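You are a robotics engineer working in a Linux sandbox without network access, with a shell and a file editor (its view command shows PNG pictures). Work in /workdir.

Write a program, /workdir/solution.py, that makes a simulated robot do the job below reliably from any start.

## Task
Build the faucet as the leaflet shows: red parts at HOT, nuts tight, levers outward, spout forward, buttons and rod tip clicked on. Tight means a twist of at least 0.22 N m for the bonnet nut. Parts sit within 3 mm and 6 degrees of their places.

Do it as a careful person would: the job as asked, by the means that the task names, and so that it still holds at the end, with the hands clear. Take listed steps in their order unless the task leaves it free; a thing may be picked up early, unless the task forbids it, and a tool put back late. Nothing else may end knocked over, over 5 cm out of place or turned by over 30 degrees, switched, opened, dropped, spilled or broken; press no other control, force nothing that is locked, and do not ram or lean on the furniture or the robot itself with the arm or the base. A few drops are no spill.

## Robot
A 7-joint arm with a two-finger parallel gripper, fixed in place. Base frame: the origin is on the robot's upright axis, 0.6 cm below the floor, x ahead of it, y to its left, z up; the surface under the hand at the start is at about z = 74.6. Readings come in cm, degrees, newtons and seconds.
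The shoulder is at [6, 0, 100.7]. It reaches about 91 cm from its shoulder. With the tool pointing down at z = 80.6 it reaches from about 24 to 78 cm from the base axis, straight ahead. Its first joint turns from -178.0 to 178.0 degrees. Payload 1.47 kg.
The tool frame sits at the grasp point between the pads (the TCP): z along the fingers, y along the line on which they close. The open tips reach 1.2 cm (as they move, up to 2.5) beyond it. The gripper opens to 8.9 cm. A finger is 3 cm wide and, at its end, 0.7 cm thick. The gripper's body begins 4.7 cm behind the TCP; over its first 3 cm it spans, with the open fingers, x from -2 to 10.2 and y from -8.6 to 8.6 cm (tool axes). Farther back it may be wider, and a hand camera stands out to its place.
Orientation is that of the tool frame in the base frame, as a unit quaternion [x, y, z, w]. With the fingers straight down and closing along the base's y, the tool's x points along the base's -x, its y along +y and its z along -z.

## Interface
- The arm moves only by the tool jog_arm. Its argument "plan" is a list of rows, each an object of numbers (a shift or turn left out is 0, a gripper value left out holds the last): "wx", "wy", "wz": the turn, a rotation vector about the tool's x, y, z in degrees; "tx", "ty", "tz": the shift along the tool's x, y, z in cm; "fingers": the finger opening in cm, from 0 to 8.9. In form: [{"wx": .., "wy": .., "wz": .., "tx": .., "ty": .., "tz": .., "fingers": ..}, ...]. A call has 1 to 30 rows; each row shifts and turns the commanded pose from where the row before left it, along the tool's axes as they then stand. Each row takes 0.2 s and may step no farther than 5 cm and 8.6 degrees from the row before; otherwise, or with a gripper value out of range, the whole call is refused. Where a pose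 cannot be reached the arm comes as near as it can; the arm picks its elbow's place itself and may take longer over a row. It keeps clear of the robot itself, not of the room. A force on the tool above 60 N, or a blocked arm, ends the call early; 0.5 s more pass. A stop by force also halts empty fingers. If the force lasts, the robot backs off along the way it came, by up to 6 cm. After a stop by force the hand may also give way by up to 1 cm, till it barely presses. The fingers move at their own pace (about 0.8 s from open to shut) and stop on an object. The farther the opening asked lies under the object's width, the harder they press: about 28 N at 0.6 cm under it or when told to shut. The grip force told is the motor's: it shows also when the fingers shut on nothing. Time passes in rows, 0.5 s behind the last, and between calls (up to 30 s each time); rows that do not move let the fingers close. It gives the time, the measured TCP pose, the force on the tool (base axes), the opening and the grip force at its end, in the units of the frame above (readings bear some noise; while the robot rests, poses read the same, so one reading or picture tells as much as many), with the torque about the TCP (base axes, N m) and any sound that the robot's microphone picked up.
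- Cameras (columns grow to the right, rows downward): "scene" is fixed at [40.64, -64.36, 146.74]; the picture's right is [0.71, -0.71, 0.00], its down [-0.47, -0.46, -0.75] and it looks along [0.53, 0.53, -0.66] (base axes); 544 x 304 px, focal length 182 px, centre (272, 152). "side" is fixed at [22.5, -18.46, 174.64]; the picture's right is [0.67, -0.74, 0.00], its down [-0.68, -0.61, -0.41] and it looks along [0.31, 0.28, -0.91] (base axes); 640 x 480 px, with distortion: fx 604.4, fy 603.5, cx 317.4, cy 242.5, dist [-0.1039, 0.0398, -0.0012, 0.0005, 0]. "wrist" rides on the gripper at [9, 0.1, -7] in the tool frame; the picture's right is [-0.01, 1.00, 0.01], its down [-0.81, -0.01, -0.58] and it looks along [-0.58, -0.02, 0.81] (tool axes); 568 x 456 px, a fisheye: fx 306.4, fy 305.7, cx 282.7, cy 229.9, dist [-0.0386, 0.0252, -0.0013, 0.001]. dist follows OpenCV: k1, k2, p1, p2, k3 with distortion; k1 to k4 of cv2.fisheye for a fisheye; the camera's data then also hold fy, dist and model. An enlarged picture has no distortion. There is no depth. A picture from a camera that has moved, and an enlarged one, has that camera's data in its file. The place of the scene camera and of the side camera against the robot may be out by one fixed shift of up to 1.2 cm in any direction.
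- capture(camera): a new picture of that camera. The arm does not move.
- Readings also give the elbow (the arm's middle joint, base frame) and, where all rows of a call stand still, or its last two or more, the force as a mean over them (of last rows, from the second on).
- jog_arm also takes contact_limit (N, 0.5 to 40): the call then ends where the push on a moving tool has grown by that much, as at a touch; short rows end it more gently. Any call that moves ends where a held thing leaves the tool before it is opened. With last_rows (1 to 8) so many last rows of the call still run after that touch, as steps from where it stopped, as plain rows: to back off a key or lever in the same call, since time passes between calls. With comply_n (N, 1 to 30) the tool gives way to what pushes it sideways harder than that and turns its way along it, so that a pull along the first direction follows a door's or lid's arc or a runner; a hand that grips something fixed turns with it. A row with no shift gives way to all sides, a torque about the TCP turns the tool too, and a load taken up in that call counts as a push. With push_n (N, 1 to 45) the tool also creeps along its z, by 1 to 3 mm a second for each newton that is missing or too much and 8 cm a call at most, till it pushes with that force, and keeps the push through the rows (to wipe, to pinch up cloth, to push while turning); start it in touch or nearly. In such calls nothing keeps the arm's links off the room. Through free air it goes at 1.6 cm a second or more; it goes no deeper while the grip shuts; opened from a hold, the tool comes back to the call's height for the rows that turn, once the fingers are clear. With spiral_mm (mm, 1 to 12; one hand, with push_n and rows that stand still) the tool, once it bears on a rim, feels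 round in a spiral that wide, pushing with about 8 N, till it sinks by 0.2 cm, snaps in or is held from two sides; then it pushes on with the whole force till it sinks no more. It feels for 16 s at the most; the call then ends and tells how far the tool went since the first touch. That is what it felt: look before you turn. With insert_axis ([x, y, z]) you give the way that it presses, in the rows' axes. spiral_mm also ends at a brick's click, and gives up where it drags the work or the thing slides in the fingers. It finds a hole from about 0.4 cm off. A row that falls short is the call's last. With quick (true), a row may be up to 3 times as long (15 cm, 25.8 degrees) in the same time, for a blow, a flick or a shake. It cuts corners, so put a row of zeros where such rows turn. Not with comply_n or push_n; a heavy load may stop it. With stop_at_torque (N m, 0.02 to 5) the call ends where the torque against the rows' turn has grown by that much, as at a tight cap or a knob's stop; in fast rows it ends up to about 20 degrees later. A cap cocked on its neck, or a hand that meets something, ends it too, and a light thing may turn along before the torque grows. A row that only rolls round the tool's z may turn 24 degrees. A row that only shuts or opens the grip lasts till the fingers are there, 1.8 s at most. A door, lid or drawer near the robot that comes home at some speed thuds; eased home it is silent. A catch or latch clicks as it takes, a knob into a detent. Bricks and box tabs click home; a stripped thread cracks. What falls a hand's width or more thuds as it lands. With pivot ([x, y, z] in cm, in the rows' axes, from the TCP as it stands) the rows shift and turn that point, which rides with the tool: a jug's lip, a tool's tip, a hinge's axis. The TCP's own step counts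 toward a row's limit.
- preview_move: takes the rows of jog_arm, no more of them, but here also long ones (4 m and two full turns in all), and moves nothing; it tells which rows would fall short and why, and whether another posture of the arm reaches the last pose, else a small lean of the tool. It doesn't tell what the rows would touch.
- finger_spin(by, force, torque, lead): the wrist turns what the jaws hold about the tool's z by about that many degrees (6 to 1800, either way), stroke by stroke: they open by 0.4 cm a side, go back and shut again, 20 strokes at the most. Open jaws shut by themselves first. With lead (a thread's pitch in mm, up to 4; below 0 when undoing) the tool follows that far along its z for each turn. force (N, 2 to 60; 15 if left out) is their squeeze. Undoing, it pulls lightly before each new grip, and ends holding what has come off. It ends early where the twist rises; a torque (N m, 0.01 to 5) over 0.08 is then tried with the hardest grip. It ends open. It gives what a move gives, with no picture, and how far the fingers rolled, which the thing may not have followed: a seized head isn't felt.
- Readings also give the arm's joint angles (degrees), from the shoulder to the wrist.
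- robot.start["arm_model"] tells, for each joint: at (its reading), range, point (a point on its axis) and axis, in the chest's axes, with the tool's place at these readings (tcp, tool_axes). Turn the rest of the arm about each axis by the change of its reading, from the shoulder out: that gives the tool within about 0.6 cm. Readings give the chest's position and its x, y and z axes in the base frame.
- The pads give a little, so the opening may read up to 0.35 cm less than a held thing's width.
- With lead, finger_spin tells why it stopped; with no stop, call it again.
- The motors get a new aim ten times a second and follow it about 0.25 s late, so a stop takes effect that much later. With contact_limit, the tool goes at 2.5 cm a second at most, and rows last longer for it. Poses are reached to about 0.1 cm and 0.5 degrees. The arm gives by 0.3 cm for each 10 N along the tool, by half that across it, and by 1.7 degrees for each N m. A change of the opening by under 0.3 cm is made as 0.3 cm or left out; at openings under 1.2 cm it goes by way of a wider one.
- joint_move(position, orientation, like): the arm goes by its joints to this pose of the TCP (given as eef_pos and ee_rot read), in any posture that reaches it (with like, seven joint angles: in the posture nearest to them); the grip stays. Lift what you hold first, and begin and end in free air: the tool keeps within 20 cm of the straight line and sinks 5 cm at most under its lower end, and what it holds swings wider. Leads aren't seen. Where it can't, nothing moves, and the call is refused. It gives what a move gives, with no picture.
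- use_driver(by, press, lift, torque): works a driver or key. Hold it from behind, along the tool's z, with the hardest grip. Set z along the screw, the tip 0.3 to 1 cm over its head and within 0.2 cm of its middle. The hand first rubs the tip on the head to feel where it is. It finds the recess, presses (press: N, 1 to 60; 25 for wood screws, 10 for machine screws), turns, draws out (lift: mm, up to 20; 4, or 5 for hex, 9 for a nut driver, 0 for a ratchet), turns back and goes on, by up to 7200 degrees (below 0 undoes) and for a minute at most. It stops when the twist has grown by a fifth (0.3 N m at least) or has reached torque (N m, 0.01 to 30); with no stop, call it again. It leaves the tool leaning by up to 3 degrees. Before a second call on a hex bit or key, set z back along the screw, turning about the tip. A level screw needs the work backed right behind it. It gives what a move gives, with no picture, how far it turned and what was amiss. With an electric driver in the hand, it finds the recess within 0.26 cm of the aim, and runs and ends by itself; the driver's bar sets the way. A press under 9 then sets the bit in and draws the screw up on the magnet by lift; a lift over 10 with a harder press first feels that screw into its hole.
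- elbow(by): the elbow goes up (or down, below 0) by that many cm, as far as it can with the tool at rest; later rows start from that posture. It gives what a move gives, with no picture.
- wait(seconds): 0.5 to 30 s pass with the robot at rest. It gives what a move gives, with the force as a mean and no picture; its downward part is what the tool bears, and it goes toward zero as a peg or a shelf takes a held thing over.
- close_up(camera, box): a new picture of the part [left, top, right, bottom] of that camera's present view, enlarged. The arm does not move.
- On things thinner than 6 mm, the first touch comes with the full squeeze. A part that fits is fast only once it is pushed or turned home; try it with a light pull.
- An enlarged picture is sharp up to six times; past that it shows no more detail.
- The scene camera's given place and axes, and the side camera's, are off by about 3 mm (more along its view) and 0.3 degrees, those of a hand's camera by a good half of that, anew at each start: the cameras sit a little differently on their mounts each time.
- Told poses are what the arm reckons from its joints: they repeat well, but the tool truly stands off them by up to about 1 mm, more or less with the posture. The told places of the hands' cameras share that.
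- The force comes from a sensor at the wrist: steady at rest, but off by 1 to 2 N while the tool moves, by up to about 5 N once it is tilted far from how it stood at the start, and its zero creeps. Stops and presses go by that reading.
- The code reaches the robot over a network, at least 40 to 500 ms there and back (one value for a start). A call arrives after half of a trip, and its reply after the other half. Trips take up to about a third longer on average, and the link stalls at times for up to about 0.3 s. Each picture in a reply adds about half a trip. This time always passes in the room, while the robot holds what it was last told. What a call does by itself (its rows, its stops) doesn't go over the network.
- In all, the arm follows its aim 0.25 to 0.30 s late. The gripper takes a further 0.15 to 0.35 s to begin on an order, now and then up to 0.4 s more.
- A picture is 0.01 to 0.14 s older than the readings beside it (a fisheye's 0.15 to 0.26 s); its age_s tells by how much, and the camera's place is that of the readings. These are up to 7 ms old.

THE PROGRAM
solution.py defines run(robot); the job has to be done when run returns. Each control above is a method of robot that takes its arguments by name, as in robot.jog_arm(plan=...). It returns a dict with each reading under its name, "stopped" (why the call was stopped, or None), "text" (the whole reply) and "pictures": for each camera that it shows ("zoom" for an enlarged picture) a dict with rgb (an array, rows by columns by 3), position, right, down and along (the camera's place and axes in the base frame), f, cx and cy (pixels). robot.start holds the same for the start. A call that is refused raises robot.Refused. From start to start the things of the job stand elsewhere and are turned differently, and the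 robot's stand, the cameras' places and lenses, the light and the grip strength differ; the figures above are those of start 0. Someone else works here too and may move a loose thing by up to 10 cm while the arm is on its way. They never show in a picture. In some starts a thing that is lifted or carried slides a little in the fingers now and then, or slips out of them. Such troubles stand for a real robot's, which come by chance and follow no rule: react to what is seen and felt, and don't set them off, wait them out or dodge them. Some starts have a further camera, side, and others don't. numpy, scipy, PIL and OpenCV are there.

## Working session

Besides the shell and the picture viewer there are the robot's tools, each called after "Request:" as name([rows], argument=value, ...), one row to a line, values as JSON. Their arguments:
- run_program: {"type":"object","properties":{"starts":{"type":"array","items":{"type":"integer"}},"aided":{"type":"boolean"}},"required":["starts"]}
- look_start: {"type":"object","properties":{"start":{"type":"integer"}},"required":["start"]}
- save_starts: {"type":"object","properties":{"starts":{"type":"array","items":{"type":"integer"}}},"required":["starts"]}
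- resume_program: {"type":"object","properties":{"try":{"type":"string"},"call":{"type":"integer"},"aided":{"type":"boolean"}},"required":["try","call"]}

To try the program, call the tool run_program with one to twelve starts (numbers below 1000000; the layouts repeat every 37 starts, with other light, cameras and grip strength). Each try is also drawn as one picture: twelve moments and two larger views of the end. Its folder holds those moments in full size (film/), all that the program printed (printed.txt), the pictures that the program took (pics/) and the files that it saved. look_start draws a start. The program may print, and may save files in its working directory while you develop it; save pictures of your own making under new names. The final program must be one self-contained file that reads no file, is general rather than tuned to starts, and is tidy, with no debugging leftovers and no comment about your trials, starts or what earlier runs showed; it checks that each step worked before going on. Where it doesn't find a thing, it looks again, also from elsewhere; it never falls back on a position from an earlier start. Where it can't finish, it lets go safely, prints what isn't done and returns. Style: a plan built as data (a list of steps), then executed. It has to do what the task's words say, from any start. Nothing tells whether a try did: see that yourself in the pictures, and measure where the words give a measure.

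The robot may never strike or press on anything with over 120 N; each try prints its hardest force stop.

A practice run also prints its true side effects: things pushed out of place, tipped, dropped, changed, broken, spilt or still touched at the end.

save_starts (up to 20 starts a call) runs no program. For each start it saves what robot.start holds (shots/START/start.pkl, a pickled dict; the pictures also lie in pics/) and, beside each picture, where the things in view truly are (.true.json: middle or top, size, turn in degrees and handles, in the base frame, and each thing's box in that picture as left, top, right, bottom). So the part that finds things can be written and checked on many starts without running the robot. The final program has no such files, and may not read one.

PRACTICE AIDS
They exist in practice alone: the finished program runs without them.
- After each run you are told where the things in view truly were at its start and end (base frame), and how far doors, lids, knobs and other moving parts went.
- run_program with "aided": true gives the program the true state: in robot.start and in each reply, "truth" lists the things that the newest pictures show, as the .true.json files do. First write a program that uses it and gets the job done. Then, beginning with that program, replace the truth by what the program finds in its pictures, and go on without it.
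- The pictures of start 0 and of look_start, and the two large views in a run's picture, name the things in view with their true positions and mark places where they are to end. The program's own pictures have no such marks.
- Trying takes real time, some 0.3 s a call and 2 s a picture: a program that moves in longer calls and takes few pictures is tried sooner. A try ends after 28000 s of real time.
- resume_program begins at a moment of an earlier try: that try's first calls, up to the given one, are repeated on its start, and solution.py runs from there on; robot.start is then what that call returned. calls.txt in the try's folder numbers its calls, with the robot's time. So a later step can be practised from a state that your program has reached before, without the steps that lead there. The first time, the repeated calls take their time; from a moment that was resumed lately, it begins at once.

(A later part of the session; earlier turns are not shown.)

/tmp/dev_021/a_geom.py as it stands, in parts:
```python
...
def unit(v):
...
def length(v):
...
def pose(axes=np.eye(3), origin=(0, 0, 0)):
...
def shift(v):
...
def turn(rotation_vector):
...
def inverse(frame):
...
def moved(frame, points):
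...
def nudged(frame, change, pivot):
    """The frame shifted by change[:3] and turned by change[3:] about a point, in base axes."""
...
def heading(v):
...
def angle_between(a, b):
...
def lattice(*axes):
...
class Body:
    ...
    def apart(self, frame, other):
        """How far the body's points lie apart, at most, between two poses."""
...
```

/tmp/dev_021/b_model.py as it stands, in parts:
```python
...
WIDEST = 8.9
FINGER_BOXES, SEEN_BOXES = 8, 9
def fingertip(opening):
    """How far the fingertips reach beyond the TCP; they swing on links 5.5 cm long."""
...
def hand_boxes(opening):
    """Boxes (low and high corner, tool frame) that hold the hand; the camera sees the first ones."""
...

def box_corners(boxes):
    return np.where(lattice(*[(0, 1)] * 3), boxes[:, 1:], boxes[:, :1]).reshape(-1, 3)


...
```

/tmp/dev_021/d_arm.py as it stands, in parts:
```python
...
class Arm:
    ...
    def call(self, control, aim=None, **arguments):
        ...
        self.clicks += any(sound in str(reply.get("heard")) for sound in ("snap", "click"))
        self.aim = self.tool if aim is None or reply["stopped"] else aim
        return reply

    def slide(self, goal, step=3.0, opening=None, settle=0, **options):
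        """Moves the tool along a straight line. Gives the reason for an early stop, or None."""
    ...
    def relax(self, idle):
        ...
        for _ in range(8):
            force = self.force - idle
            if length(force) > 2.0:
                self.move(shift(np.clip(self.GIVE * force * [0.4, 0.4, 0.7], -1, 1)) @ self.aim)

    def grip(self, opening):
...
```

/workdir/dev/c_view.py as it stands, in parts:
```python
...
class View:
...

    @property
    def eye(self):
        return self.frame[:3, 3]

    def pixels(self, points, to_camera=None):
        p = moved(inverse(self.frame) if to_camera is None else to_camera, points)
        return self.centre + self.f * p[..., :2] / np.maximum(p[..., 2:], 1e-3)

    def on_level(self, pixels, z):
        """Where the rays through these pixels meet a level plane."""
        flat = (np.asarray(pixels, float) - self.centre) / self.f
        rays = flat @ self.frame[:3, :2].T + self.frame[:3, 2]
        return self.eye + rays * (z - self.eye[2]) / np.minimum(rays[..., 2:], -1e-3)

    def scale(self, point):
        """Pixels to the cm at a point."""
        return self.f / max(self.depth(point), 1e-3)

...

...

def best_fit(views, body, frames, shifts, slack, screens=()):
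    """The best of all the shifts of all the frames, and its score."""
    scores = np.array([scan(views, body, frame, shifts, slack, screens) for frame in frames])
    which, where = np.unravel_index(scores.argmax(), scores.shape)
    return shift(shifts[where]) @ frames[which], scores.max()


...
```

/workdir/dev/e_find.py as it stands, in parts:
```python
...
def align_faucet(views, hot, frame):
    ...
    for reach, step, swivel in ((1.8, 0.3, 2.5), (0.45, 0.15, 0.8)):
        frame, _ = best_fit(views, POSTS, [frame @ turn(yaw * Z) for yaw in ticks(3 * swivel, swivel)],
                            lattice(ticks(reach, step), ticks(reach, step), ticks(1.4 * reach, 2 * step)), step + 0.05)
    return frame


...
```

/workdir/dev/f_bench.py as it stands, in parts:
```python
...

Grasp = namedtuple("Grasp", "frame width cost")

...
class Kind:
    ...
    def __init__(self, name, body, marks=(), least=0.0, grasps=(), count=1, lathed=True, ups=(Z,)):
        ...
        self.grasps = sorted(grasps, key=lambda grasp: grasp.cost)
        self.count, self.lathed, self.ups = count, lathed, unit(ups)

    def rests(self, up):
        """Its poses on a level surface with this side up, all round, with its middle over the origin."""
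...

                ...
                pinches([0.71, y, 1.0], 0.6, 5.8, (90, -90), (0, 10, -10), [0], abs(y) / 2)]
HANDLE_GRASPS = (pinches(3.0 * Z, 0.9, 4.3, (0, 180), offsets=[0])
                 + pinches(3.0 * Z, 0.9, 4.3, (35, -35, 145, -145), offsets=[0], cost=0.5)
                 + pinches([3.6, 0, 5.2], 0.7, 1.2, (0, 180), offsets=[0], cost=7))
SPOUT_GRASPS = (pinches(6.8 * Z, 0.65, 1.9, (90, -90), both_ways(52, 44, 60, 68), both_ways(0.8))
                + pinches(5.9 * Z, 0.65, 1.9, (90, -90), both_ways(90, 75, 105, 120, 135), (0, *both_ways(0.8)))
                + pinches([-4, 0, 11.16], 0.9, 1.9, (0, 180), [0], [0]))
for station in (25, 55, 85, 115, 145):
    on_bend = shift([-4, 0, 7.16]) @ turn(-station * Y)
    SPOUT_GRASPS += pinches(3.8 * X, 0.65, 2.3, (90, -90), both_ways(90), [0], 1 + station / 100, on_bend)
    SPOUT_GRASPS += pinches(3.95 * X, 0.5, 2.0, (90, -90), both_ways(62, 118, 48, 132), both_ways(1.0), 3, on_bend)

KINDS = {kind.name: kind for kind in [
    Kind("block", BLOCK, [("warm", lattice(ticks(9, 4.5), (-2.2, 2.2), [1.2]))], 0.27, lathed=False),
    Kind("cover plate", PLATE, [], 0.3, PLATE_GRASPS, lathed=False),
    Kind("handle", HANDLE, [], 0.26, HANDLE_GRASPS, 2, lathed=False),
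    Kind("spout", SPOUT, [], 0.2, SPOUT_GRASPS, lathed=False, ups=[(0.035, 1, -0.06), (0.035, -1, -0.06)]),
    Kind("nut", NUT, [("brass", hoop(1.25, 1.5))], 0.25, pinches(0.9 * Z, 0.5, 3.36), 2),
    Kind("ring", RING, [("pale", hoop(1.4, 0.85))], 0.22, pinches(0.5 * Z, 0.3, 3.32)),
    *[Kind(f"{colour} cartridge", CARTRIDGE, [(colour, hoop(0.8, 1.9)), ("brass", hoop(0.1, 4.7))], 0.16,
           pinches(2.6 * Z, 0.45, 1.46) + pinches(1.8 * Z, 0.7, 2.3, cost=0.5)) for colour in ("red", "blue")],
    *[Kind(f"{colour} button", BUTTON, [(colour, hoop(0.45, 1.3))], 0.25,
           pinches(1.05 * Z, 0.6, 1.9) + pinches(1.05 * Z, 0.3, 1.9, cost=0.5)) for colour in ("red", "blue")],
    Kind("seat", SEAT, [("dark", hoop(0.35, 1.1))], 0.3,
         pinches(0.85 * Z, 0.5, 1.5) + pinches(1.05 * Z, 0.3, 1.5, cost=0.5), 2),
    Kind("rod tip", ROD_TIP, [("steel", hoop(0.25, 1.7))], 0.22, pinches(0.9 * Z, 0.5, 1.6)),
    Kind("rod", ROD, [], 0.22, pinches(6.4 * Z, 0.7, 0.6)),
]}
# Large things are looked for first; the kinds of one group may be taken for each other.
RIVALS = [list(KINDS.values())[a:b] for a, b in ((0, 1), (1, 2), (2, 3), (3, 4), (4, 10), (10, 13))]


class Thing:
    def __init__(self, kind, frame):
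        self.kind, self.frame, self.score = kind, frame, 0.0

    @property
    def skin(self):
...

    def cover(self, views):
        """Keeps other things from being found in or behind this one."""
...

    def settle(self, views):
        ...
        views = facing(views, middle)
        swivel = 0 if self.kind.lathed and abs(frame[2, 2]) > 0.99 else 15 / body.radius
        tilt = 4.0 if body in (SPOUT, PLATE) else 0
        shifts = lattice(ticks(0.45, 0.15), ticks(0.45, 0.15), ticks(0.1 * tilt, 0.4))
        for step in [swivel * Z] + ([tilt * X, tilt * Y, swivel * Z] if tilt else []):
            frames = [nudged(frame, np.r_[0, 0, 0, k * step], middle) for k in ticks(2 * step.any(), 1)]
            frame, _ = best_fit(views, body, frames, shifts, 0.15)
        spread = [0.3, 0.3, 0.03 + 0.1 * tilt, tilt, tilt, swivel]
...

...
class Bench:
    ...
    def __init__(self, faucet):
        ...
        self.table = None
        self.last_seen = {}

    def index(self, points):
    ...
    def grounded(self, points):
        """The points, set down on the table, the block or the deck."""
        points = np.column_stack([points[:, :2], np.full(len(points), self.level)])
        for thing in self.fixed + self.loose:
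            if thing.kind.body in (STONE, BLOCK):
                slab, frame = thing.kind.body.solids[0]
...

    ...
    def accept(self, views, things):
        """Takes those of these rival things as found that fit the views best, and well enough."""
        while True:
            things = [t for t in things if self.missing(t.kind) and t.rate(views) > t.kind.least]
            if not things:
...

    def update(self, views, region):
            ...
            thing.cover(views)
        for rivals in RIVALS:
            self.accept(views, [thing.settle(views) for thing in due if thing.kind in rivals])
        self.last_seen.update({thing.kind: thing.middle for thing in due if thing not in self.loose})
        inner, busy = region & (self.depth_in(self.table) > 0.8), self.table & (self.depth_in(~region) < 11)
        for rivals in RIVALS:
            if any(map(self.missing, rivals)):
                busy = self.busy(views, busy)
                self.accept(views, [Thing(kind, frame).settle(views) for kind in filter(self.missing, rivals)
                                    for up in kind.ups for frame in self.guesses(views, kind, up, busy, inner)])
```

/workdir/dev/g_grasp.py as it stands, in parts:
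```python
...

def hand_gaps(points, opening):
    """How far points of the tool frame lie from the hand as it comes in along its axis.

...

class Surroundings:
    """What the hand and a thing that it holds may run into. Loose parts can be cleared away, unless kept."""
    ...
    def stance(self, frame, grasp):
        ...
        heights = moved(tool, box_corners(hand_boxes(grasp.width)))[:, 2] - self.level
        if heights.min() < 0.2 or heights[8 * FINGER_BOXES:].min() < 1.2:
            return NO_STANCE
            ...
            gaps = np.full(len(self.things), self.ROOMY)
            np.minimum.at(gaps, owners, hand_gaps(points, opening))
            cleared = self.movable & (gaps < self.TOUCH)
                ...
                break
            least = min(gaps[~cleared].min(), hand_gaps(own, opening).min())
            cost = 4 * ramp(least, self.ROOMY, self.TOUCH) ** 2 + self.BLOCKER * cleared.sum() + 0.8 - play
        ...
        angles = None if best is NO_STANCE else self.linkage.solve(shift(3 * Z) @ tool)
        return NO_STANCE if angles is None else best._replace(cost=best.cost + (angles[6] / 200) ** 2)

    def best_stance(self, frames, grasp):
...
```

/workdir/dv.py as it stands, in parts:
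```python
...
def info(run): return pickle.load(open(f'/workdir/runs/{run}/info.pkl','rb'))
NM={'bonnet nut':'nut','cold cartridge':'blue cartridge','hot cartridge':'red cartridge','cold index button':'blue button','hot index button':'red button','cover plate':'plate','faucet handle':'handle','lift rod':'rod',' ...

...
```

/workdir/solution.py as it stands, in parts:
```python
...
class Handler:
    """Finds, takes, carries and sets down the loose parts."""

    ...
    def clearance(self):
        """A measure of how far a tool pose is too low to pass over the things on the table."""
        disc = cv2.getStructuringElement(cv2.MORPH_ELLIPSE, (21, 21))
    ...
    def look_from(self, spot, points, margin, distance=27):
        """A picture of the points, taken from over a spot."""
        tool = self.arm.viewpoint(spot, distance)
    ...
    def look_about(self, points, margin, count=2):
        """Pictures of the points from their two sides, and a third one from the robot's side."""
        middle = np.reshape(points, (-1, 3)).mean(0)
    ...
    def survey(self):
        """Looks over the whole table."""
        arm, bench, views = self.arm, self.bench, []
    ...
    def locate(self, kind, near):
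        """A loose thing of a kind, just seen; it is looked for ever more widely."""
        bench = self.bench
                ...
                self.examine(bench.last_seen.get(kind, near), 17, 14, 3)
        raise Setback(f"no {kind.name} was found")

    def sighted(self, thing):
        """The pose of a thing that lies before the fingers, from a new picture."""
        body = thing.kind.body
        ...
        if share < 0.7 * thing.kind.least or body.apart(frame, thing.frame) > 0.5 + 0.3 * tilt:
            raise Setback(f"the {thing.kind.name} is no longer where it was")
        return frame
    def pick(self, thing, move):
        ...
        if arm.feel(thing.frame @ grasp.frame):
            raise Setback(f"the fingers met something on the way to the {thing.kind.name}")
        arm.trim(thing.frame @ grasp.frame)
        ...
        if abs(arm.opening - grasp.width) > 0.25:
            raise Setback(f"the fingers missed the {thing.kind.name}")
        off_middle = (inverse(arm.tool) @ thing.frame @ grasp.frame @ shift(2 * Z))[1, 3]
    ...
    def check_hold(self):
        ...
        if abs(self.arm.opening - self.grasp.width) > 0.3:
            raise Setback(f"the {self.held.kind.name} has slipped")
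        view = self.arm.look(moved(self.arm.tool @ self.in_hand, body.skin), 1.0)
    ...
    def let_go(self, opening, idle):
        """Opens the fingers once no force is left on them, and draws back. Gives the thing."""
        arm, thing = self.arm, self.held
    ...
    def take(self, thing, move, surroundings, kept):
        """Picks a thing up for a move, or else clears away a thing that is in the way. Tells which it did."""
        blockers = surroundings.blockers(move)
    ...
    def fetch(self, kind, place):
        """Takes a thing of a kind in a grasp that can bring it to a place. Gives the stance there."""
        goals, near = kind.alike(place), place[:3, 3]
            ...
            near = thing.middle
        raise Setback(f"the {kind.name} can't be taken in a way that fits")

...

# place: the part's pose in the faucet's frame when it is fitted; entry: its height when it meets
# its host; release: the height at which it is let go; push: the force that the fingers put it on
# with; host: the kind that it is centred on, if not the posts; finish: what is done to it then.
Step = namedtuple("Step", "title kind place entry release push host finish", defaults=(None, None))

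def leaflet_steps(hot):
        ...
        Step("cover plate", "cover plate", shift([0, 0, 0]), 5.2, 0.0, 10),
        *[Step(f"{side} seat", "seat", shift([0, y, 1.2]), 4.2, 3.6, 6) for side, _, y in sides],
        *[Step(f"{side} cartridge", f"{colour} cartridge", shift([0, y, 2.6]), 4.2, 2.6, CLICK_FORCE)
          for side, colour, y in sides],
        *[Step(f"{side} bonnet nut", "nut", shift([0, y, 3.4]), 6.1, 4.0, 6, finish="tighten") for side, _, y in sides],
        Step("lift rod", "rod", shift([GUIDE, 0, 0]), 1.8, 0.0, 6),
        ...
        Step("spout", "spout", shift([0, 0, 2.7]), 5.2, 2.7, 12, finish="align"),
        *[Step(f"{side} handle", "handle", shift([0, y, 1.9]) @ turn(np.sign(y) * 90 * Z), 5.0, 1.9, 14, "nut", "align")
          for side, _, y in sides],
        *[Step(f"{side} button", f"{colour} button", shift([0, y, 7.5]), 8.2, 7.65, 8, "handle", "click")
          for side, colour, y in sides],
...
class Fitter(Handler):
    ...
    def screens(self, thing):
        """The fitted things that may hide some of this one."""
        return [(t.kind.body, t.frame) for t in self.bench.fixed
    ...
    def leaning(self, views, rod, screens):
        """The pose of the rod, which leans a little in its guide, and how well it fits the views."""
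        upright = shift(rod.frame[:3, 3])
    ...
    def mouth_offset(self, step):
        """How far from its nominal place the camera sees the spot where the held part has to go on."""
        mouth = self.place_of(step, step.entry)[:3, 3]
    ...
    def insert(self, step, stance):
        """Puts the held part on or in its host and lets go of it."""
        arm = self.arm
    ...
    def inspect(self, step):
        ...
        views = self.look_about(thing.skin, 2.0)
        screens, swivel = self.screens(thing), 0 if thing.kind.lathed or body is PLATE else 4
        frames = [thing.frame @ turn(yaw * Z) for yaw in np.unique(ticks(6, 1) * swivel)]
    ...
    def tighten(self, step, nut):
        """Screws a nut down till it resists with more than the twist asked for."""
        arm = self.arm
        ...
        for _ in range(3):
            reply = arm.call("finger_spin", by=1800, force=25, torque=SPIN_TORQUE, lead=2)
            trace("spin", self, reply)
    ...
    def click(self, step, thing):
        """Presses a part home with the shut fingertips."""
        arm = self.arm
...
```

```bash
cd /workdir && ./py - <<'E'
from ed import ed
ed('c_view.py',
('def best_fit','    which, where'),'''def best_fit(views, body, frames, shifts, slack, screens=(), handicaps=0.0):
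    """The best of all the shifts of all the frames."""
    scores = np.array([scan(views, body, frame, shifts, slack, screens) - handicaps for frame in frames])
''','frames[which], scores.max()','frames[which]')
ed('e_find.py','''        frame, _ = best_fit(views, POSTS, [frame @ turn(yaw * Z) for yaw in ticks(3 * swivel, swivel)],
                            lattice(''','''        frame = best_fit(views, POSTS, [frame @ turn(yaw * Z) for yaw in ticks(3 * swivel, swivel)],
                         lattice(''')
ed('b_model.py','def box_corners(boxes):','''def hand_gaps(points, opening, shut_to):
    """How far points of the tool frame lie from the hand as it comes in along its axis and then shuts.

    Gaps to the hand's body count less than those to the fingers, as its shape is less well known.
    """
    corners = np.concatenate([hand_boxes(opening), hand_boxes(shut_to)], 1)
    low, high = corners.min(1) - 6 * Z, corners.max(1)
    squares = sum(np.maximum(np.abs(p - middle[:, None]) - half[:, None], 0) ** 2
                  for p, middle, half in zip(points.T, (high + low).T / 2, (high - low).T / 2))
    return np.sqrt(np.minimum(squares[:FINGER_BOXES].min(0), squares[FINGER_BOXES:].min(0) / 6))


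def box_corners(boxes):''')
ed('d_arm.py','''        self.aim = self.tool if aim is None or reply["stopped"] else aim
''','''        self.aim = self.tool if aim is None or reply["stopped"] else aim
        if "left the tool" in str(reply["stopped"]):
            raise Setback("the part slipped out of the fingers")
''','''            force = self.force - idle
            if length(force) > 2.0:
                self.move(shift(np.clip(self.GIVE * force * [0.4, 0.4, 0.7], -1, 1)) @ self.aim)
''','''            force, bend = self.force - idle, self.tool[:3, 3] - self.aim[:3, 3]
            if length(force) > 2.0:
                way = 0.6 * bend if length(bend) > 0.3 else self.GIVE * force * [0.4, 0.4, 0.7]
                self.move(shift(way) @ self.aim, step=0.6)
''')
ed('f_bench.py',
('Grasp = namedtuple','    def rests'),'''# frame: the tool's pose in the thing's frame; firm: whether it is good enough to fit the thing.
Grasp = namedtuple("Grasp", "frame width cost firm")


def both_ways(*values):
    return [sign * value for value in values for sign in (1, -1)]


def pinches(centre, depth, width, spins=(0,), leans=(0, *both_ways(15, 30, 45)), offsets=(0, *both_ways(0.6, 1.1)),
            cost=0.0, at=np.eye(4), firm=True):
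    """Grasps that close across a thing's z axis, with the fingertips so deep past a centre."""
    return [Grasp(at @ pointing_down(centre, spin, lean) @ shift([offset, 0, depth - fingertip(width)]), width,
                  cost + abs(abs(lean) - abs(leans[0])) / 20 + 2 * offset ** 2, firm)
            for spin in spins for lean in leans for offset in offsets]


def side_pinches(centre, depth, width, spins=(0,)):
    """Grasps for a thing that has fallen over."""
    leans = (*both_ways(90, 75, 60, 45, 105, 120, 135, 150), 180)
    return pinches(centre, depth, width, spins, leans, (0, *both_ways(0.6, 1.2)), 5.0)


class Kind:
    """A sort of thing: its shape, its telling colours and the least score that finds it.

    ups are the directions of its frame that point up as it is laid out, and falls those that may
    do so once it has fallen over. A lathed thing is the same all round its z axis.
    """

    def __init__(self, name, body, marks=(), least=0.0, grasps=(), count=1, lathed=True, ups=(Z,), falls=()):
        self.name, self.body, self.marks, self.least = name, body, marks, least
        self.grasps = sorted(filter(self.shuts_on, grasps), key=lambda grasp: grasp.cost)
        self.count, self.lathed, self.ups, self.sides = count, lathed, unit(ups), unit([*ups, *falls])

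    def shuts_on(self, grasp):
        """Whether no wider part of the thing keeps the fingers from the grasp."""
        opening = grasp.width + 0.2
        return hand_gaps(moved(inverse(grasp.frame), self.body.skin[::3]), opening, opening).min() > 0

''',
('HANDLE_GRASPS =','# Large things'),'''HANDLE_GRASPS = (pinches(3.0 * Z, 0.9, 4.3, (0, 180), offsets=[0])
                 + pinches(3.0 * Z, 0.9, 4.3, both_ways(35, 145), offsets=[0], cost=0.5)
                 + pinches([3.6, 0, 5.2], 0.7, 1.2, (0, 180), offsets=[0], cost=7, firm=False)
                 + side_pinches(2.6 * Z, 0.9, 4.3, both_ways(102, 78)))
SPOUT_GRASPS = (pinches(6.8 * Z, 0.65, 1.9, (90, -90), both_ways(52, 44, 60, 68), both_ways(0.8))
                + pinches(5.9 * Z, 0.65, 1.9, (90, -90), both_ways(90, 75, 105, 120, 135), (0, *both_ways(0.8)))
                + pinches([-4, 0, 11.16], 0.9, 1.9, (0, 180), [0], [0], firm=False))
for station in (25, 55, 85, 115, 145):
    on_bend = {"at": shift([-4, 0, 7.16]) @ turn(-station * Y), "firm": False}
    SPOUT_GRASPS += pinches(3.8 * X, 0.65, 2.3, (90, -90), both_ways(90), [0], 1 + station / 100, **on_bend)
    SPOUT_GRASPS += pinches(3.95 * X, 0.5, 2.0, (90, -90), both_ways(62, 118, 48, 132), both_ways(1.0), 3, **on_bend)
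CARTRIDGE_GRASPS = (pinches(2.6 * Z, 0.45, 1.46) + side_pinches(2.5 * Z, 0.55, 1.46)
                    + pinches(1.8 * Z, 0.7, 2.3, cost=0.5, firm=False))
BUTTON_GRASPS = pinches(1.05 * Z, 0.3, 1.9) + side_pinches(1.15 * Z, 0.6, 1.9) + side_pinches(1.05 * Z, 0.3, 1.9)

KINDS = {kind.name: kind for kind in [
    Kind("block", BLOCK, [("warm", lattice(ticks(9, 4.5), (-2.2, 2.2), [1.2]))], 0.27, lathed=False),
    Kind("cover plate", PLATE, [], 0.3, PLATE_GRASPS, lathed=False),
    Kind("handle", HANDLE, [], 0.26, HANDLE_GRASPS, 2, lathed=False, falls=[(-0.21, 1, 0), (-0.21, -1, 0), -Z]),
    Kind("spout", SPOUT, [], 0.2, SPOUT_GRASPS, lathed=False, ups=[(0.035, 1, -0.06), (0.035, -1, -0.06)]),
    Kind("nut", NUT, [("brass", hoop(1.25, 1.5))], 0.25,
         pinches(0.9 * Z, 0.5, 3.36) + side_pinches(0.8 * Z, 0.5, 3.36), 2, falls=[X, -Z]),
    Kind("ring", RING, [("pale", hoop(1.4, 0.85))], 0.22,
         pinches(0.5 * Z, 0.3, 3.32) + side_pinches(0.45 * Z, 0.5, 3.32), falls=[X]),
    *[Kind(f"{colour} cartridge", CARTRIDGE, [(colour, hoop(0.8, 1.9)), ("brass", hoop(0.1, 4.7))], 0.16,
           CARTRIDGE_GRASPS, falls=[X + 0.27 * Z, X - 0.27 * Z]) for colour in ("red", "blue")],
    *[Kind(f"{colour} button", BUTTON, [(colour, hoop(0.45, 1.3))], 0.25, BUTTON_GRASPS, falls=[X, -Z])
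      for colour in ("red", "blue")],
    Kind("seat", SEAT, [("dark", hoop(0.35, 1.1))], 0.3,
         pinches(1.05 * Z, 0.3, 1.5) + side_pinches(1.05 * Z, 0.5, 1.5), 2, falls=[X]),
    Kind("rod tip", ROD_TIP, [("steel", hoop(0.25, 1.7))], 0.22,
         pinches(0.9 * Z, 0.5, 1.6) + side_pinches(0.8 * Z, 0.5, 1.6) + side_pinches(0.4 * Z, 0.25, 1.6),
         falls=[X, -Z]),
    Kind("rod", ROD, [], 0.22, pinches(6.4 * Z, 0.7, 0.6) + side_pinches(6.4 * Z, 0.21, 0.6), falls=[X]),
]}
''',
'''    def cover(self, views):''','''    @property
    def side(self):
        """Which of its kind's sides is up."""
        return np.argmax(self.kind.sides @ self.frame[2, :3])

    @property
    def play(self):
        """Whether it may lie a little tilted, and whether its turn about the upright shows."""
        body, lying = self.kind.body, abs(self.frame[2, 2]) < 0.9
        return body is PLATE or lying and body.radius > 2.3, lying or not self.kind.lathed

    def matches(self, other):
        """Whether the other one is this thing, lying as it does."""
        return (self.kind is other.kind and length(self.middle - other.middle) < 0.7
                and self.frame[:3, 2] @ other.frame[:3, 2] > 0.9)

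    def cover(self, views):''',
('        swivel = 0 if self.kind.lathed and','        shifts = lattice(ticks(0.45'),'''        tilt, swivel = np.multiply(self.play, [4.0, 15 / body.radius])
''','frame, _ = best_fit(views, body, frames, shifts, 0.15)','frame = best_fit(views, body, frames, shifts, 0.15)',
'''        self.last_seen = {}
''','''        self.last_seen = {}     # for each kind, where a thing of it went missing
        self.upset = set()      # the kinds of which a thing may have fallen over
        self.doubted = []       # the things that the fingers did not find where they seemed to be
''',
'set down on the table, the block or the deck.','set down on the table, the block, the deck or the cover plate.',
'in (STONE, BLOCK):','in (STONE, BLOCK, PLATE):',
'''well enough."""
        while True:''','''well enough."""
        things = [thing for thing in things if sum(map(thing.matches, self.doubted)) < 2]
        while True:''',
('        for rivals in RIVALS:\n            self.accept(views, [thing.settle',None),'''        for rivals in RIVALS:
            self.accept(views, [t.settle(views) for t in due if t.kind in rivals and t.kind not in self.upset])
        inner, busy = region & (self.depth_in(self.table) > 0.8), self.table & (self.depth_in(~region) < 11)
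        for rivals in RIVALS:
            wanted = [kind for kind in rivals if self.missing(kind)]
            if wanted:
                busy = self.busy(views, busy)
                found = [Thing(kind, frame) for kind in wanted for up in (kind.sides if kind in self.upset else kind.ups)
                         for frame in self.guesses(views, kind, up, busy, inner)]
                self.accept(views, [t.settle(views) for t in found + due if t.kind in wanted and t not in self.loose])
        self.last_seen.update({thing.kind: thing.middle for thing in due if thing not in self.loose})


''')
ed('g_grasp.py',('def hand_gaps','class Surroundings'),'',
'heights.min() < 0.2 or','heights.min() < min(0.19, grasp.width / 8) or',
'hand_gaps(points, opening))','hand_gaps(points, opening, grasp.width))','hand_gaps(own, opening)','hand_gaps(own, opening, opening)',
'''        return NO_STANCE if angles is None else best._replace(cost=best.cost + (angles[6] / 200) ** 2)
''','''        if angles is None:
            return NO_STANCE
        return best._replace(cost=best.cost + (angles[6] / 200) ** 2 + 6 * abs(tool[2, 1]))
''')
E
cat > dev/h_job.py <<'E'
# ---------------------------------------------------------------- handling the parts

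class Handler:
    """Finds, takes, carries and sets down the loose parts."""

    CRUISE = 9.0

    def __init__(self, arm, bench):
        self.arm, self.bench = arm, bench
        self.held = self.grasp = None

    @property
    def in_hand(self):
        """The held thing's pose in the tool frame."""
        return inverse(self.grasp.frame)

    def surroundings(self, thing, kept=()):
        return Surroundings(self.arm.linkage, self.bench, thing, kept)

    def clearance(self):
        """A measure of how far a tool pose is too low to pass over the things on the table."""
        disc = cv2.getStructuringElement(cv2.MORPH_ELLIPSE, (21, 21))
        roof = self.bench.level + np.maximum(cv2.dilate(self.bench.heights(), disc) + 2.5, self.CRUISE)
        points = np.vstack([lattice(*np.linspace(low, high, 3).T) for low, high in hand_boxes(6)])
        if self.held:
            points = np.vstack([points, moved(self.in_hand, self.held.kind.body.skin[::15])])

        def lack(tool):
            places = moved(tool, points)
            return max(0.0, (roof[self.bench.index(places)] - places[:, 2]).max())

        return lack

    def go(self, tool, opening=None):
        self.arm.travel(tool, self.clearance(), opening)

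    def look_from(self, spot, points, margin, distance=27):
        """A picture of the points, taken from over a spot."""
        tool = self.arm.viewpoint(spot, distance)
        self.go(self.arm.linkage.raised(tool, self.clearance()(tool)), WIDEST)
        return self.arm.look(points, margin)

    def look_about(self, points, margin, count=2):
        """Pictures of the points from their two sides, and a third one from the robot's side."""
        middle = np.reshape(points, (-1, 3)).mean(0)
        outward = turn(self.arm.linkage.bearing(middle) * Z)
        return [self.look_from(middle + moved(outward, offset), points, margin)
                for offset in ([0, 9, 0], [0, -9, 0], [-11, 0, 0])[:count]]

    def survey(self, offset=0.0):
        """Looks over the whole table."""
        arm, bench, views = self.arm, self.bench, []
        for column, y in enumerate(np.linspace(-47, 47, 6)):
            for x in (-15, 2, 19)[::1 if column % 2 else -1]:
                spot = moved(bench.faucet, [x, y + offset, -DECK])
                if arm.linkage.range_of(spot) < 95:
                    arm.travel(arm.viewpoint(spot, 40), hand_over(bench.level + 27), WIDEST)
                    views.append(arm.look(spot, 19))
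        if bench.table is None:
            bench.chart(views)
        bench.update(views, bench.table & bench.around(arm.linkage.shoulder, 92))

    def search_near(self, spot):
        self.bench.update(self.look_about(spot, 14, 3), self.bench.around(spot, 17))

    def confirm(self, thing):
        """Has a close look at a loose thing and its neighbours. Gives it as it is seen now, or None."""
        spot, radius = thing.middle, thing.kind.body.radius + 6
        self.bench.update(self.look_about(spot, radius), self.bench.around(spot, radius))
        return next((seen for seen in self.bench.all_of(thing.kind) if length(seen.middle - spot) < 1.2), None)

    def locate(self, kind, near):
        """A loose thing of a kind, just seen; it is looked for ever more widely."""
        bench = self.bench
        for search in range(6):
            for _ in range(3):
                known = min(bench.all_of(kind), key=lambda thing: length(thing.middle - near), default=None)
                seen = known and self.confirm(known)
                if seen:
                    return seen
            trace("note", "search", search, kind.name)
            if search == 2:
                bench.upset.add(kind)
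                bench.doubted.clear()
            if search in (1, 3):
                self.survey(3.0 * search)
            elif search < 5:
                self.search_near(bench.last_seen.get(kind, near))
        raise Setback(f"no {kind.name} was found")

    def sighted(self, thing):
        """The pose of a thing that lies before the fingers, from a new picture."""
        body = thing.kind.body
        view = self.arm.look(thing.skin, 0.8)
        screens = [(t.kind.body, t.frame) for t in self.bench.fixed + self.bench.loose
                   if t is not thing and length(t.skin - thing.middle).min() < body.radius + 5]
        tilt, swivel = thing.play
        frame, share = refine([view], body, thing.frame, [0.15, 0.15, 0.01 + 0.05 * tilt, tilt, tilt, swivel],
                              0.2 + 0.1 * tilt, screens)
        hidden = len(view.outline(body, frame, screens)[0]) < 0.5 * len(view.outline(body, frame)[0])
        trace("sighted", thing, frame, share, hidden)
        if hidden:
            return thing.frame
        if share < 0.7 * thing.kind.least or body.apart(frame, thing.frame) > 0.5 + 0.3 * tilt:
            raise Setback(f"the {thing.kind.name} is no longer where it was")
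        return frame

    def pick(self, thing, move):
        arm, grasp = self.arm, move.grasp
        thing.frame = move.start.frame
        self.bench.doubted.append(Thing(thing.kind, thing.frame))
        self.go(thing.frame @ grasp.frame @ shift(-4.5 * Z), move.start.opening)
        thing.frame = self.sighted(thing)
        if arm.feel(thing.frame @ grasp.frame):
            raise Setback(f"the fingers met something on the way to the {thing.kind.name}")
        arm.trim(thing.frame @ grasp.frame)
        thing.frame = self.sighted(thing)
        arm.grip(0)
        if abs(arm.opening - grasp.width) > 0.25:
            raise Setback(f"the fingers missed the {thing.kind.name}")
        off_middle = (inverse(arm.tool) @ thing.frame @ grasp.frame @ shift(2 * Z))[1, 3]
        self.held, self.grasp = thing, grasp._replace(frame=inverse(thing.frame) @ arm.tool @ shift(off_middle * Y))
        self.bench.loose = [other for other in self.bench.loose if other is not thing]
        self.bench.doubted.pop()
        arm.move(shift(3 * Z) @ arm.aim, step=0.6)

    def check_hold(self):
        """Sees how the held thing now sits in the fingers. Tells whether it has slid."""
        body = self.held.kind.body
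        if abs(self.arm.opening - self.grasp.width) > 0.3:
            raise Setback(f"the {self.held.kind.name} has slipped")
        view = self.arm.look(moved(self.arm.tool @ self.in_hand, body.skin), 1.0)
        pivot, swivel = 1.8 * Z, 0 if self.held.kind.lathed else 1

        def fitted(frame, spread):
            change, share = adjust(lambda x: [(view, body, view.tool @ nudged(frame, x, pivot), ())], spread, 0.15)
            return nudged(frame, change, pivot), share

        kept, share = fitted(self.in_hand, [0.1, 0.05, 0.02, 0.3, 1, swivel])
        # One picture tells little of depth, so a slide downward is preferred to one aside.
        down, steps = unit(-view.tool[2, :3] * [1, 0, 1]), lattice(ticks(1.0, 0.1) + 0.4, ticks(0.6, 0.1))
        slides = steps @ [down, np.cross(Y, down)] @ view.tool[:3, :3].T
        tilts = [view.tool @ nudged(self.in_hand, np.r_[0, 0, 0, tilt * Y], pivot) for tilt in ticks(24, 3)]
        rough = best_fit([view], body, tilts, slides, 0.08, handicaps=np.abs(steps) @ [0.03, 0.3])
        slid, slid_share = fitted(inverse(view.tool) @ rough, [*(0.05 + 0.15 * np.abs(down)), 0.3, 3, swivel])
        trace("hold", self.in_hand, kept, share, slid, slid_share)
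        has_slid = slid_share > share + 0.1
        self.grasp = self.grasp._replace(frame=inverse(slid if has_slid else kept))
        return has_slid

    def let_go(self, opening, idle):
        """Opens the fingers once no force is left on them, and draws back. Gives the thing."""
        arm, thing = self.arm, self.held
        arm.relax(idle)
        thing.frame, self.held = arm.tool @ self.in_hand, None
        arm.grip(opening)
        self.withdraw()
        return thing

    def withdraw(self):
        self.arm.move(self.arm.aim @ shift(-4.5 * Z), step=1.0)

    def free_places(self, thing, up):
        """Poses for a thing, with this side up, on a clear spot of the table that is in easy reach."""
        bench = self.bench
        free = (bench.table & (bench.heights() <= 0) & ~bench.around(bench.faucet[:3, 3], 15)
                & (moved(inverse(bench.faucet), bench.cells)[..., 0] > -20))
        merit = (np.minimum(bench.depth_in(free), thing.kind.body.radius + 9) - 0.02 * length(bench.cells - thing.middle)
                 - 0.3 * np.maximum(np.abs(self.arm.linkage.range_of(bench.cells) - 50) - 8, 0))
        spot = bench.cells[np.unravel_index(merit.argmax(), merit.shape)]
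        rest = thing.kind.rests(up)[0]
        return [shift(spot) @ turn(yaw * Z) @ rest for yaw in range(0, 360, 30)]

    def set_down(self, stance):
        arm, bench = self.arm, self.bench
        self.go(shift(2.5 * Z) @ stance.frame @ self.grasp.frame)
        self.check_hold()
        idle, tool = arm.force, stance.frame @ self.grasp.frame
        arm.feel(shift(0.6 * Z) @ tool)
        arm.sink(shift(-2.5 * Z) @ tool, 2.5 + self.held.kind.body.radius / 3, idle)
        if arm.force[2] - idle[2] < 2:
            bench.table &= ~bench.around(tool[:3, 3], 8)
            raise Setback("there is no table under the part")
        bench.loose.append(self.let_go(stance.opening, idle))

    def take(self, thing, move, kept=()):
        """Picks a thing up for a move, or else clears away a thing that is in the way. Tells which it did."""
        blockers = self.surroundings(thing, kept).blockers(move)
        trace("take", thing, move, blockers)
        if blockers:
            self.clear_away(blockers[0], (*kept, thing))
        else:
            self.pick(thing, move)
        return not blockers

    def clear_away(self, thing, kept=()):
        seen = self.confirm(thing)
        if seen:
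            self.set_aside(seen, kept)

    def moves_aside(self, thing, kept, goals):
        """Moves that take a thing to a clear spot; the first ones lay it so that it can go on to the goals."""
        kind, surroundings = thing.kind, self.surroundings(thing, kept)
        starts = kind.alike(thing.frame)
        for drop in (0, 0.7, 1.4) if goals else ():
            for up in kind.sides[len(kind.ups) if drop else 0:]:
                onward = surroundings.best_move(kind.firm_grasps, self.free_places(thing, up), goals)
                if onward:
                    places = self.free_places(thing, up) if kind.lathed else [onward.start.frame]
                    yield surroundings.best_move(kind.grasps, starts, [shift(drop * Z) @ place for place in places])
        yield surroundings.best_move(kind.grasps, starts, self.free_places(thing, kind.sides[thing.side]))

    def set_aside(self, thing, kept=(), goals=()):
        move = next(filter(None, self.moves_aside(thing, kept, goals)), None)
        if not move:
            self.bench.doubted.append(Thing(thing.kind, thing.frame))
            raise Setback(f"the fingers can't get at the {thing.kind.name}")
        if self.take(thing, move, kept):
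            self.set_down(move.goal)

    def fetch(self, kind, place):
        """Takes a thing of a kind in a grasp that can bring it to a place. Gives the stance there."""
        goals, near = kind.alike(place), place[:3, 3]
        for _ in range(7):
            thing = self.locate(kind, near)
            move = self.surroundings(thing).best_move(kind.firm_grasps, kind.alike(thing.frame), goals)
            if not move:
                self.set_aside(thing, goals=goals)
            elif self.take(thing, move):
                return move.goal
            near = thing.middle
        raise Setback(f"the {kind.name} can't be taken in a way that fits")

    def put_away(self):
        """Sets the held thing down on the table, however it sits in the fingers."""
        arm, thing = self.arm, self.held
        arm.slide(shift(3 * Z) @ arm.aim, 1.0)
        self.grasp = self.grasp._replace(width=arm.opening)
        thing.frame = arm.tool @ self.in_hand
        for up in thing.kind.sides:
            stance = self.surroundings(thing).best_stance(self.free_places(thing, up), self.grasp)
            if stance.cost < np.inf:
                break
        else:
            spot = self.free_places(thing, thing.kind.ups[0])[0][:3, 3]
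            tool = pointing_down(spot, arm.linkage.bearing(spot))
            lowest = moved(tool, [*moved(self.in_hand, thing.kind.body.skin), fingertip(arm.opening) * Z])[:, 2].min()
            stance = Stance(0, shift((self.bench.level - lowest) * Z) @ tool @ self.in_hand, arm.opening + 1.6, [])
        self.set_down(stance)

    def recover(self):
        """Empties the hand and brings it to free air, then looks what has changed round it."""
        arm, bench = self.arm, self.bench
        spot = np.r_[arm.tool[:2, 3], bench.level]
        for _ in range(4):
            try:
                if self.held:
                    bench.upset.add(self.held.kind)
                    bench.last_seen[self.held.kind] = spot
                if self.held and arm.opening > 0.35:
                    return self.put_away()
                self.held = None
                arm.grip(arm.opening + 0.6)
                arm.slide(arm.aim @ shift(-3 * Z), 1.0)
                return self.search_near(spot)
            except Setback as setback:
                print(f"while backing off: {setback}")
        raise Setback("the hand can't be brought clear")


# ---------------------------------------------------------------- the job

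FIRM_PUSH = 48.0
SPIN_TORQUE, PROOF_TORQUE = 0.32, 0.26

# place: the part's pose in the faucet's frame when it is fitted; entry: its height when it meets
# its host; release: the height at which it is let go; push: the force that the fingers put it on
# with; host: the kind that it is centred on, if not the posts; finish: what is done to it then.
Part = namedtuple("Part", "title kind place entry release push host finish", defaults=(None, None))


def leaflet_parts(hot):
    """The parts in the leaflet's order; hot is the sign of y on the HOT side."""
    sides = [("HOT", "red", hot * SPAN), ("COLD", "blue", -hot * SPAN)]
    return [
        Part("cover plate", "cover plate", shift([0, 0, 0]), 5.2, 0.0, 10),
        *[Part(f"{side} seat", "seat", shift([0, y, 1.2]), 4.2, 3.6, 6) for side, _, y in sides],
        *[Part(f"{side} cartridge", f"{colour} cartridge", shift([0, y, 2.6]), 4.2, 2.6, FIRM_PUSH)
          for side, colour, y in sides],
        *[Part(f"{side} bonnet nut", "nut", shift([0, y, 3.4]), 6.1, 4.0, 6, finish="tighten") for side, _, y in sides],
        Part("lift rod", "rod", shift([GUIDE, 0, 0]), 1.8, 0.0, 6),
        Part("rod tip", "rod tip", shift([GUIDE, 0, 6.2]), 7.2, 6.35, 6, "rod", "click"),
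        Part("spout ring", "ring", shift([0, 0, 1.8]), 5.2, 3.4, 6),
        Part("spout", "spout", shift([0, 0, 2.7]), 5.2, 2.7, 12),
        *[Part(f"{side} handle", "handle", shift([0, y, 1.9]) @ turn(np.sign(y) * 90 * Z), 5.0, 1.9, 14, "nut")
          for side, _, y in sides],
        *[Part(f"{side} button", f"{colour} button", shift([0, y, 7.5]), 8.2, 7.65, 8, "handle", "click")
          for side, colour, y in sides],
    ]


class Fitter(Handler):
    """Fits the parts to the faucet."""

    ROUNDS = 14

    def __init__(self, arm, bench):
        super().__init__(arm, bench)
        self.fitted, self.finished = {}, set()

    def place_of(self, part, height=None):
        rise = 0 if height is None else height - part.place[2, 3]
        return shift(rise * Z) @ self.bench.faucet @ part.place

    def height_of(self, frame):
        return frame[2, 3] - self.bench.faucet[2, 3]

    def screens(self, thing):
        """The fitted things that may hide some of this one."""
        return [(t.kind.body, t.frame) for t in (self.bench.posts, *self.fitted.values()) if t is not thing]

    def leaning(self, views, rod, screens):
        """The pose of the rod, which leans a little in its guide, and how well it fits the views."""
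        upright = shift(rod.frame[:3, 3])
        frame = best_fit(views, ROD, [upright @ turn(lean) for lean in square(3, 1)], square(0, 1), 0.06, screens)
        lean, share = adjust(lambda x: [(view, ROD, frame @ turn(x), screens) for view in views], [1, 1, 0], 0.1)
        return frame @ turn(lean), share

    def mouth_offset(self, part):
        """How far from its nominal place the camera sees the spot where the held part has to go on."""
        mouth = self.place_of(part, part.entry)[:3, 3]
        hosts = [t for t in self.bench.fixed if t.kind.name == part.host] or [self.bench.posts]
        host = min(hosts, key=lambda thing: length(thing.middle - mouth))
        held = self.held.kind.body
        view = self.arm.look(host.skin[length(host.skin - mouth) < held.radius + 3], 0.7)
        screens = self.screens(host) + [(held, view.tool @ self.in_hand)]
        if host.kind.body is ROD:
            frame, share = self.leaning([view], host, screens)
        else:
            frame, share = refine([view], host.kind.body, host.frame, [0.08, 0.08, 0.01, 0, 0, 0], 0.15, screens)
        trace("host", host, frame, share)
        frame = frame if share > 0.25 else host.frame
        spot = (mouth[2] - frame[2, 3]) * Z if part.host else moved(inverse(host.frame), mouth)
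        return (moved(frame, spot) - mouth) * [1, 1, 0]

    def insert(self, part, stance):
        """Puts the held part on or in its host and lets go of it."""
        arm = self.arm

        def tool_for(height, offset):
            return shift(offset + (height - part.release) * Z) @ stance.frame @ self.grasp.frame

        def left():
            return self.height_of(arm.tool @ self.in_hand) - part.release

        past_rod = -0.8 * self.bench.faucet[:3, 0] if part.kind in ("ring", "spout") else np.zeros(3)
        drops = part.release > part.place[2, 3] + 1
        hover = part.entry + (4.0 if part.kind in ("nut", "handle") else 2.0)
        self.go(tool_for(hover, past_rod))
        for push in np.minimum(part.push * np.array([1, 1.5, 3]), FIRM_PUSH):
            if self.check_hold() and self.surroundings(self.held).stance(stance.frame, self.grasp).cost == np.inf:
                raise Setback("it has slid too far in the fingers")
            offset = self.mouth_offset(part)
            idle, goal = arm.force, tool_for(part.release - (0 if drops else 0.6), offset)
            if not arm.feel(tool_for(part.entry + 0.35, offset + past_rod)):
                arm.feel(tool_for(part.entry + 0.3, offset))
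                arm.trim(tool_for(part.entry + 0.3, offset))
            arm.sink(tool_for(part.entry - 0.5, offset), 7, idle)
            if left() < part.entry - part.release - 0.15:
                arm.sink(goal, push, idle)
            trace("sunk", self, left(), idle)
            if 0.25 < left() < hover - part.release - 1:
                arm.relax(idle)
                arm.call("jog_arm", plan=[{}] * 3, push_n=8, spiral_mm=4, insert_axis=(-arm.tool[2, :3]).tolist())
                if length((arm.tool - goal)[:2, 3]) < 0.6:
                    goal[:2, 3] = arm.tool[:2, 3]
                    arm.sink(goal, push, idle)
                trace("spiral", self, left(), idle)
            if left() <= 0.25:
                return self.let_go(stance.opening, idle)
            arm.relax(idle)
            arm.move(shift((hover - part.release - left()) * Z) @ arm.aim, step=0.6)
            arm.move(tool_for(hover, past_rod))
        raise Setback("it does not go on")

    def inspect(self, part):
        """The part as it is seen at its place on the faucet, straight or cocked, or None."""
        thing = Thing(KINDS[part.kind], self.place_of(part))
        kind, place = thing.kind, thing.frame
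        if kind.body is SEAT:
            view = self.look_from(thing.middle, thing.skin, 2.0, 22)
            bore, rim = (view.sample(view.smooth, moved(place, hoop(*at))).mean(0) for at in ((0.4, 1.4), (1.05, 3)))
            trace("note", "bore", bore, rim)
            return thing if bore[0] - bore[2] < 0.3 * (rim[0] - rim[2]) else None
        views = self.look_about(thing.skin, 2.0)
        screens, swivel = self.screens(thing), 0 if kind.lathed or kind.body is PLATE else 5
        rises = np.arange(-0.1, min(part.entry - part.place[2, 3], 3.2), 0.15)
        for tilt, aside, least in ((0, 0.3, 1.2), (15, 0.6, 1.5)):
            if kind.body is ROD:
                thing.frame, share = self.leaning(views, thing, screens)
            else:
                frames = [place @ turn(lean) @ turn(yaw * Z) for lean in square(tilt, 5) for yaw in ticks(3 * swivel, 5)]
                frame = best_fit(views, kind.body, frames, lattice(*[ticks(aside, 0.15)] * 2, rises), 0.1, screens)
                spread = [0.15, 0.15, 0.2, 0.3 + tilt / 5, 0.3 + tilt / 5, swivel]
                thing.frame, share = refine(views, kind.body, frame, spread, 0.15, screens)
            colour = colour_match(views, kind.marks, thing.frame, square(0, 1))[0]
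            trace("inspect", self, part, thing, share, colour)
            if share * colour ** 0.5 > least * kind.least:
                return thing
        return None

    def reach_for(self, thing, grasps, starts, goals):
        """The best move with a thing on the faucet; loose parts that are in its way are cleared away."""
        for _ in range(3):
            move = self.surroundings(thing).best_move(grasps, starts, goals)
            if not move:
                break
            blockers = move.start.blockers + move.goal.blockers
            if not blockers:
                return move
            self.clear_away(blockers[0])
        raise Setback("the fingers can't get at it")

    def close_in(self, tool, opening):
        """Brings the open fingers round a thing on the faucet. Gives the force in free air."""
        self.go(tool @ shift(-4.5 * Z), opening)
        idle = self.arm.rest()
        if self.arm.feel(tool):
            raise Setback("the fingers met something on the way to it")
        self.arm.trim(tool)
        return idle

    def tighten(self, part, nut):
        """Screws a nut down till it resists with more than the twist asked for."""
        arm = self.arm
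        frames = nut.kind.alike(self.place_of(part, self.height_of(nut.frame)))
        move = self.reach_for(nut, pinches(0.9 * Z, 0.5, 3.36, leans=[0], offsets=[0]), frames, frames)
        idle = self.close_in(move.start.frame @ move.grasp.frame, 4.2)
        for _ in range(3):
            reply = arm.call("finger_spin", by=1800, force=25, torque=SPIN_TORQUE, lead=2)
            trace("spin", self, reply)
            arm.rest()
            no_twist, twist = arm.state["torque"][2], 0.0
            arm.grip(0)
            arm.relax(idle)
            first = arm.aim
            for _ in range(12):
                if twist < PROOF_TORQUE:
                    arm.move(arm.aim @ turn(0.45 * Z))
                    twist = arm.state["torque"][2] - no_twist
                    trace("twist", twist)
            arm.grip(4.2)
            arm.move(first)
            if twist >= PROOF_TORQUE:
                self.finished.add(part.title)
                break
        self.withdraw()

    def click(self, part, thing):
        """Presses a part home with the shut fingertips."""
        arm = self.arm
        top = thing.kind.body.skin[:, 2].max()
        frames = thing.kind.alike(shift(moved(thing.frame, top * Z) - top * Z))
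        move = self.reach_for(thing, pinches((top + 0.6) * Z, 0, 0, leans=[0], offsets=[0]), frames, frames)
        tool = move.start.frame @ move.grasp.frame
        self.go(tool, 0)
        idle = arm.rest()
        arm.sink(shift((part.place[2, 3] - self.height_of(thing.frame) - 2) * Z) @ tool, FIRM_PUSH, idle)
        trace("pressed", self, idle)
        arm.relax(idle)
        self.withdraw()

    def straighten(self, part, thing):
        """Takes hold of a fitted part, and turns or tilts it on its post till it stands as it should."""
        arm, kind = self.arm, thing.kind
        goal = self.place_of(part, self.height_of(thing.frame))
        start = pose(goal[:3, :3], thing.frame[:3, 3]) if kind.lathed else pose(thing.frame[:3, :3], goal[:3, 3])
        grasps = [grasp._replace(frame=spin @ grasp.frame) for grasp in kind.grasps for spin in kind.alike(np.eye(4))]
        move = self.reach_for(thing, grasps, [start], [goal])
        trace("take", thing, move, [])
        idle = self.close_in(start @ move.grasp.frame, move.start.opening)
        arm.grip(0)
        for frame in line_of_poses(start, goal, 0.3, 4):
            arm.move(frame @ move.grasp.frame, step=0.3)
        arm.trim(goal @ move.grasp.frame)
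        arm.relax(idle)
        arm.grip(move.goal.opening)
        self.withdraw()

    def reseat(self, part, thing):
        """Lifts off a part that has not gone home, and puts it on anew."""
        kind = thing.kind
        move = self.reach_for(thing, kind.firm_grasps, kind.alike(thing.frame),
                              kind.alike(self.place_of(part, part.release)))
        trace("take", thing, move, [])
        self.pick(thing, move)
        self.record(part, None)
        self.insert(part, move.goal)

    def remedy(self, part, thing, strictness):
        """What a part that is seen on the faucet still needs, or None."""
        error = inverse(self.place_of(part)) @ thing.frame
        if angle_between(error[:3, 2], Z) > 5 and part.title not in self.finished:
            return self.reseat
        if part.finish and (part.title not in self.finished or error[2, 3] > 0.3):
            return getattr(self, part.finish)
        if error[2, 3] > 0.3 and part.title not in self.finished:
            return self.reseat
        turned = 0 if thing.kind.lathed else abs(heading(error[:3, 0])) / 6
        aside = length(error[:2, 3]) / 0.3 if part.host == "rod" else 0
        return self.straighten if max(turned, aside) * strictness > 1 else None

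    def record(self, part, thing):
        """Notes what, if anything, is at a part's place."""
        old = self.fitted.pop(part.title, None)
        self.bench.fixed = [other for other in self.bench.fixed if other is not old]
        if thing:
            self.fitted[part.title] = thing
            self.bench.fixed.append(thing)
            self.bench.loose = [other for other in self.bench.loose if not thing.matches(other)]

    def fit(self, part):
        """Works on a part till it is seen and felt to be as it should."""
        brought, strictness = part.title in self.fitted, 1.8
        for _ in range(self.ROUNDS):
            clicks = self.arm.clicks
            try:
                thing = self.inspect(part) if brought else None
                self.record(part, thing)
                if not thing:
                    self.finished.discard(part.title)
                    stance = self.fetch(KINDS[part.kind], self.place_of(part, part.release))
                    self.record(part, self.insert(part, stance))
                    brought = True
                elif remedy := self.remedy(part, thing, strictness):
                    trace("note", remedy.__name__)
                    strictness = max(1.1, strictness - 0.25 * (remedy == self.straighten))
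                    remedy(part, thing)
                else:
                    thing.frame[2, 3] = self.place_of(part)[2, 3]
                    return self.finished.add(part.title)
            except Setback as setback:
                print(f"{part.title}: {setback}")
                self.recover()
            if part.finish == "click" and self.arm.clicks > clicks:
                self.finished.add(part.title)
        raise Setback(f"the {part.title} could not be fitted")


E
./py - <<'E'
from ed import ed
ed('f_bench.py','''        self.count, self.lathed, self.ups''','''        self.firm_grasps = [grasp for grasp in self.grasps if grasp.firm]
        self.count, self.lathed, self.ups''',
'''        return np.argmax(self.kind.sides @ self.frame[2, :3])''','''        x, y, z = self.frame[2, :3]
        return np.argmax(self.kind.sides @ ([np.hypot(x, y), 0, z] if self.kind.lathed else [x, y, z]))''')
ed('h_job.py','''        screens, swivel = self.screens(thing), 0 if''','''        screens, swivel = self.screens(self.fitted.get(part.title)), 0 if''')
E
time ./py -c "
from dv import *
print({k:len(v.grasps) for k,v in KINDS.items()})"
```

```text
{'block': 0, 'cover plate': 42, 'handle': 286, 'spout': 148, 'nut': 120, 'ring': 120, 'red cartridge': 68, 'blue cartridge': 68, 'red button': 205, 'blue button': 205, 'seat': 120, 'rod tip': 205, 'rod': 115}
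real	0m0.625s
user	0m0.793s
sys	0m0.031s
```

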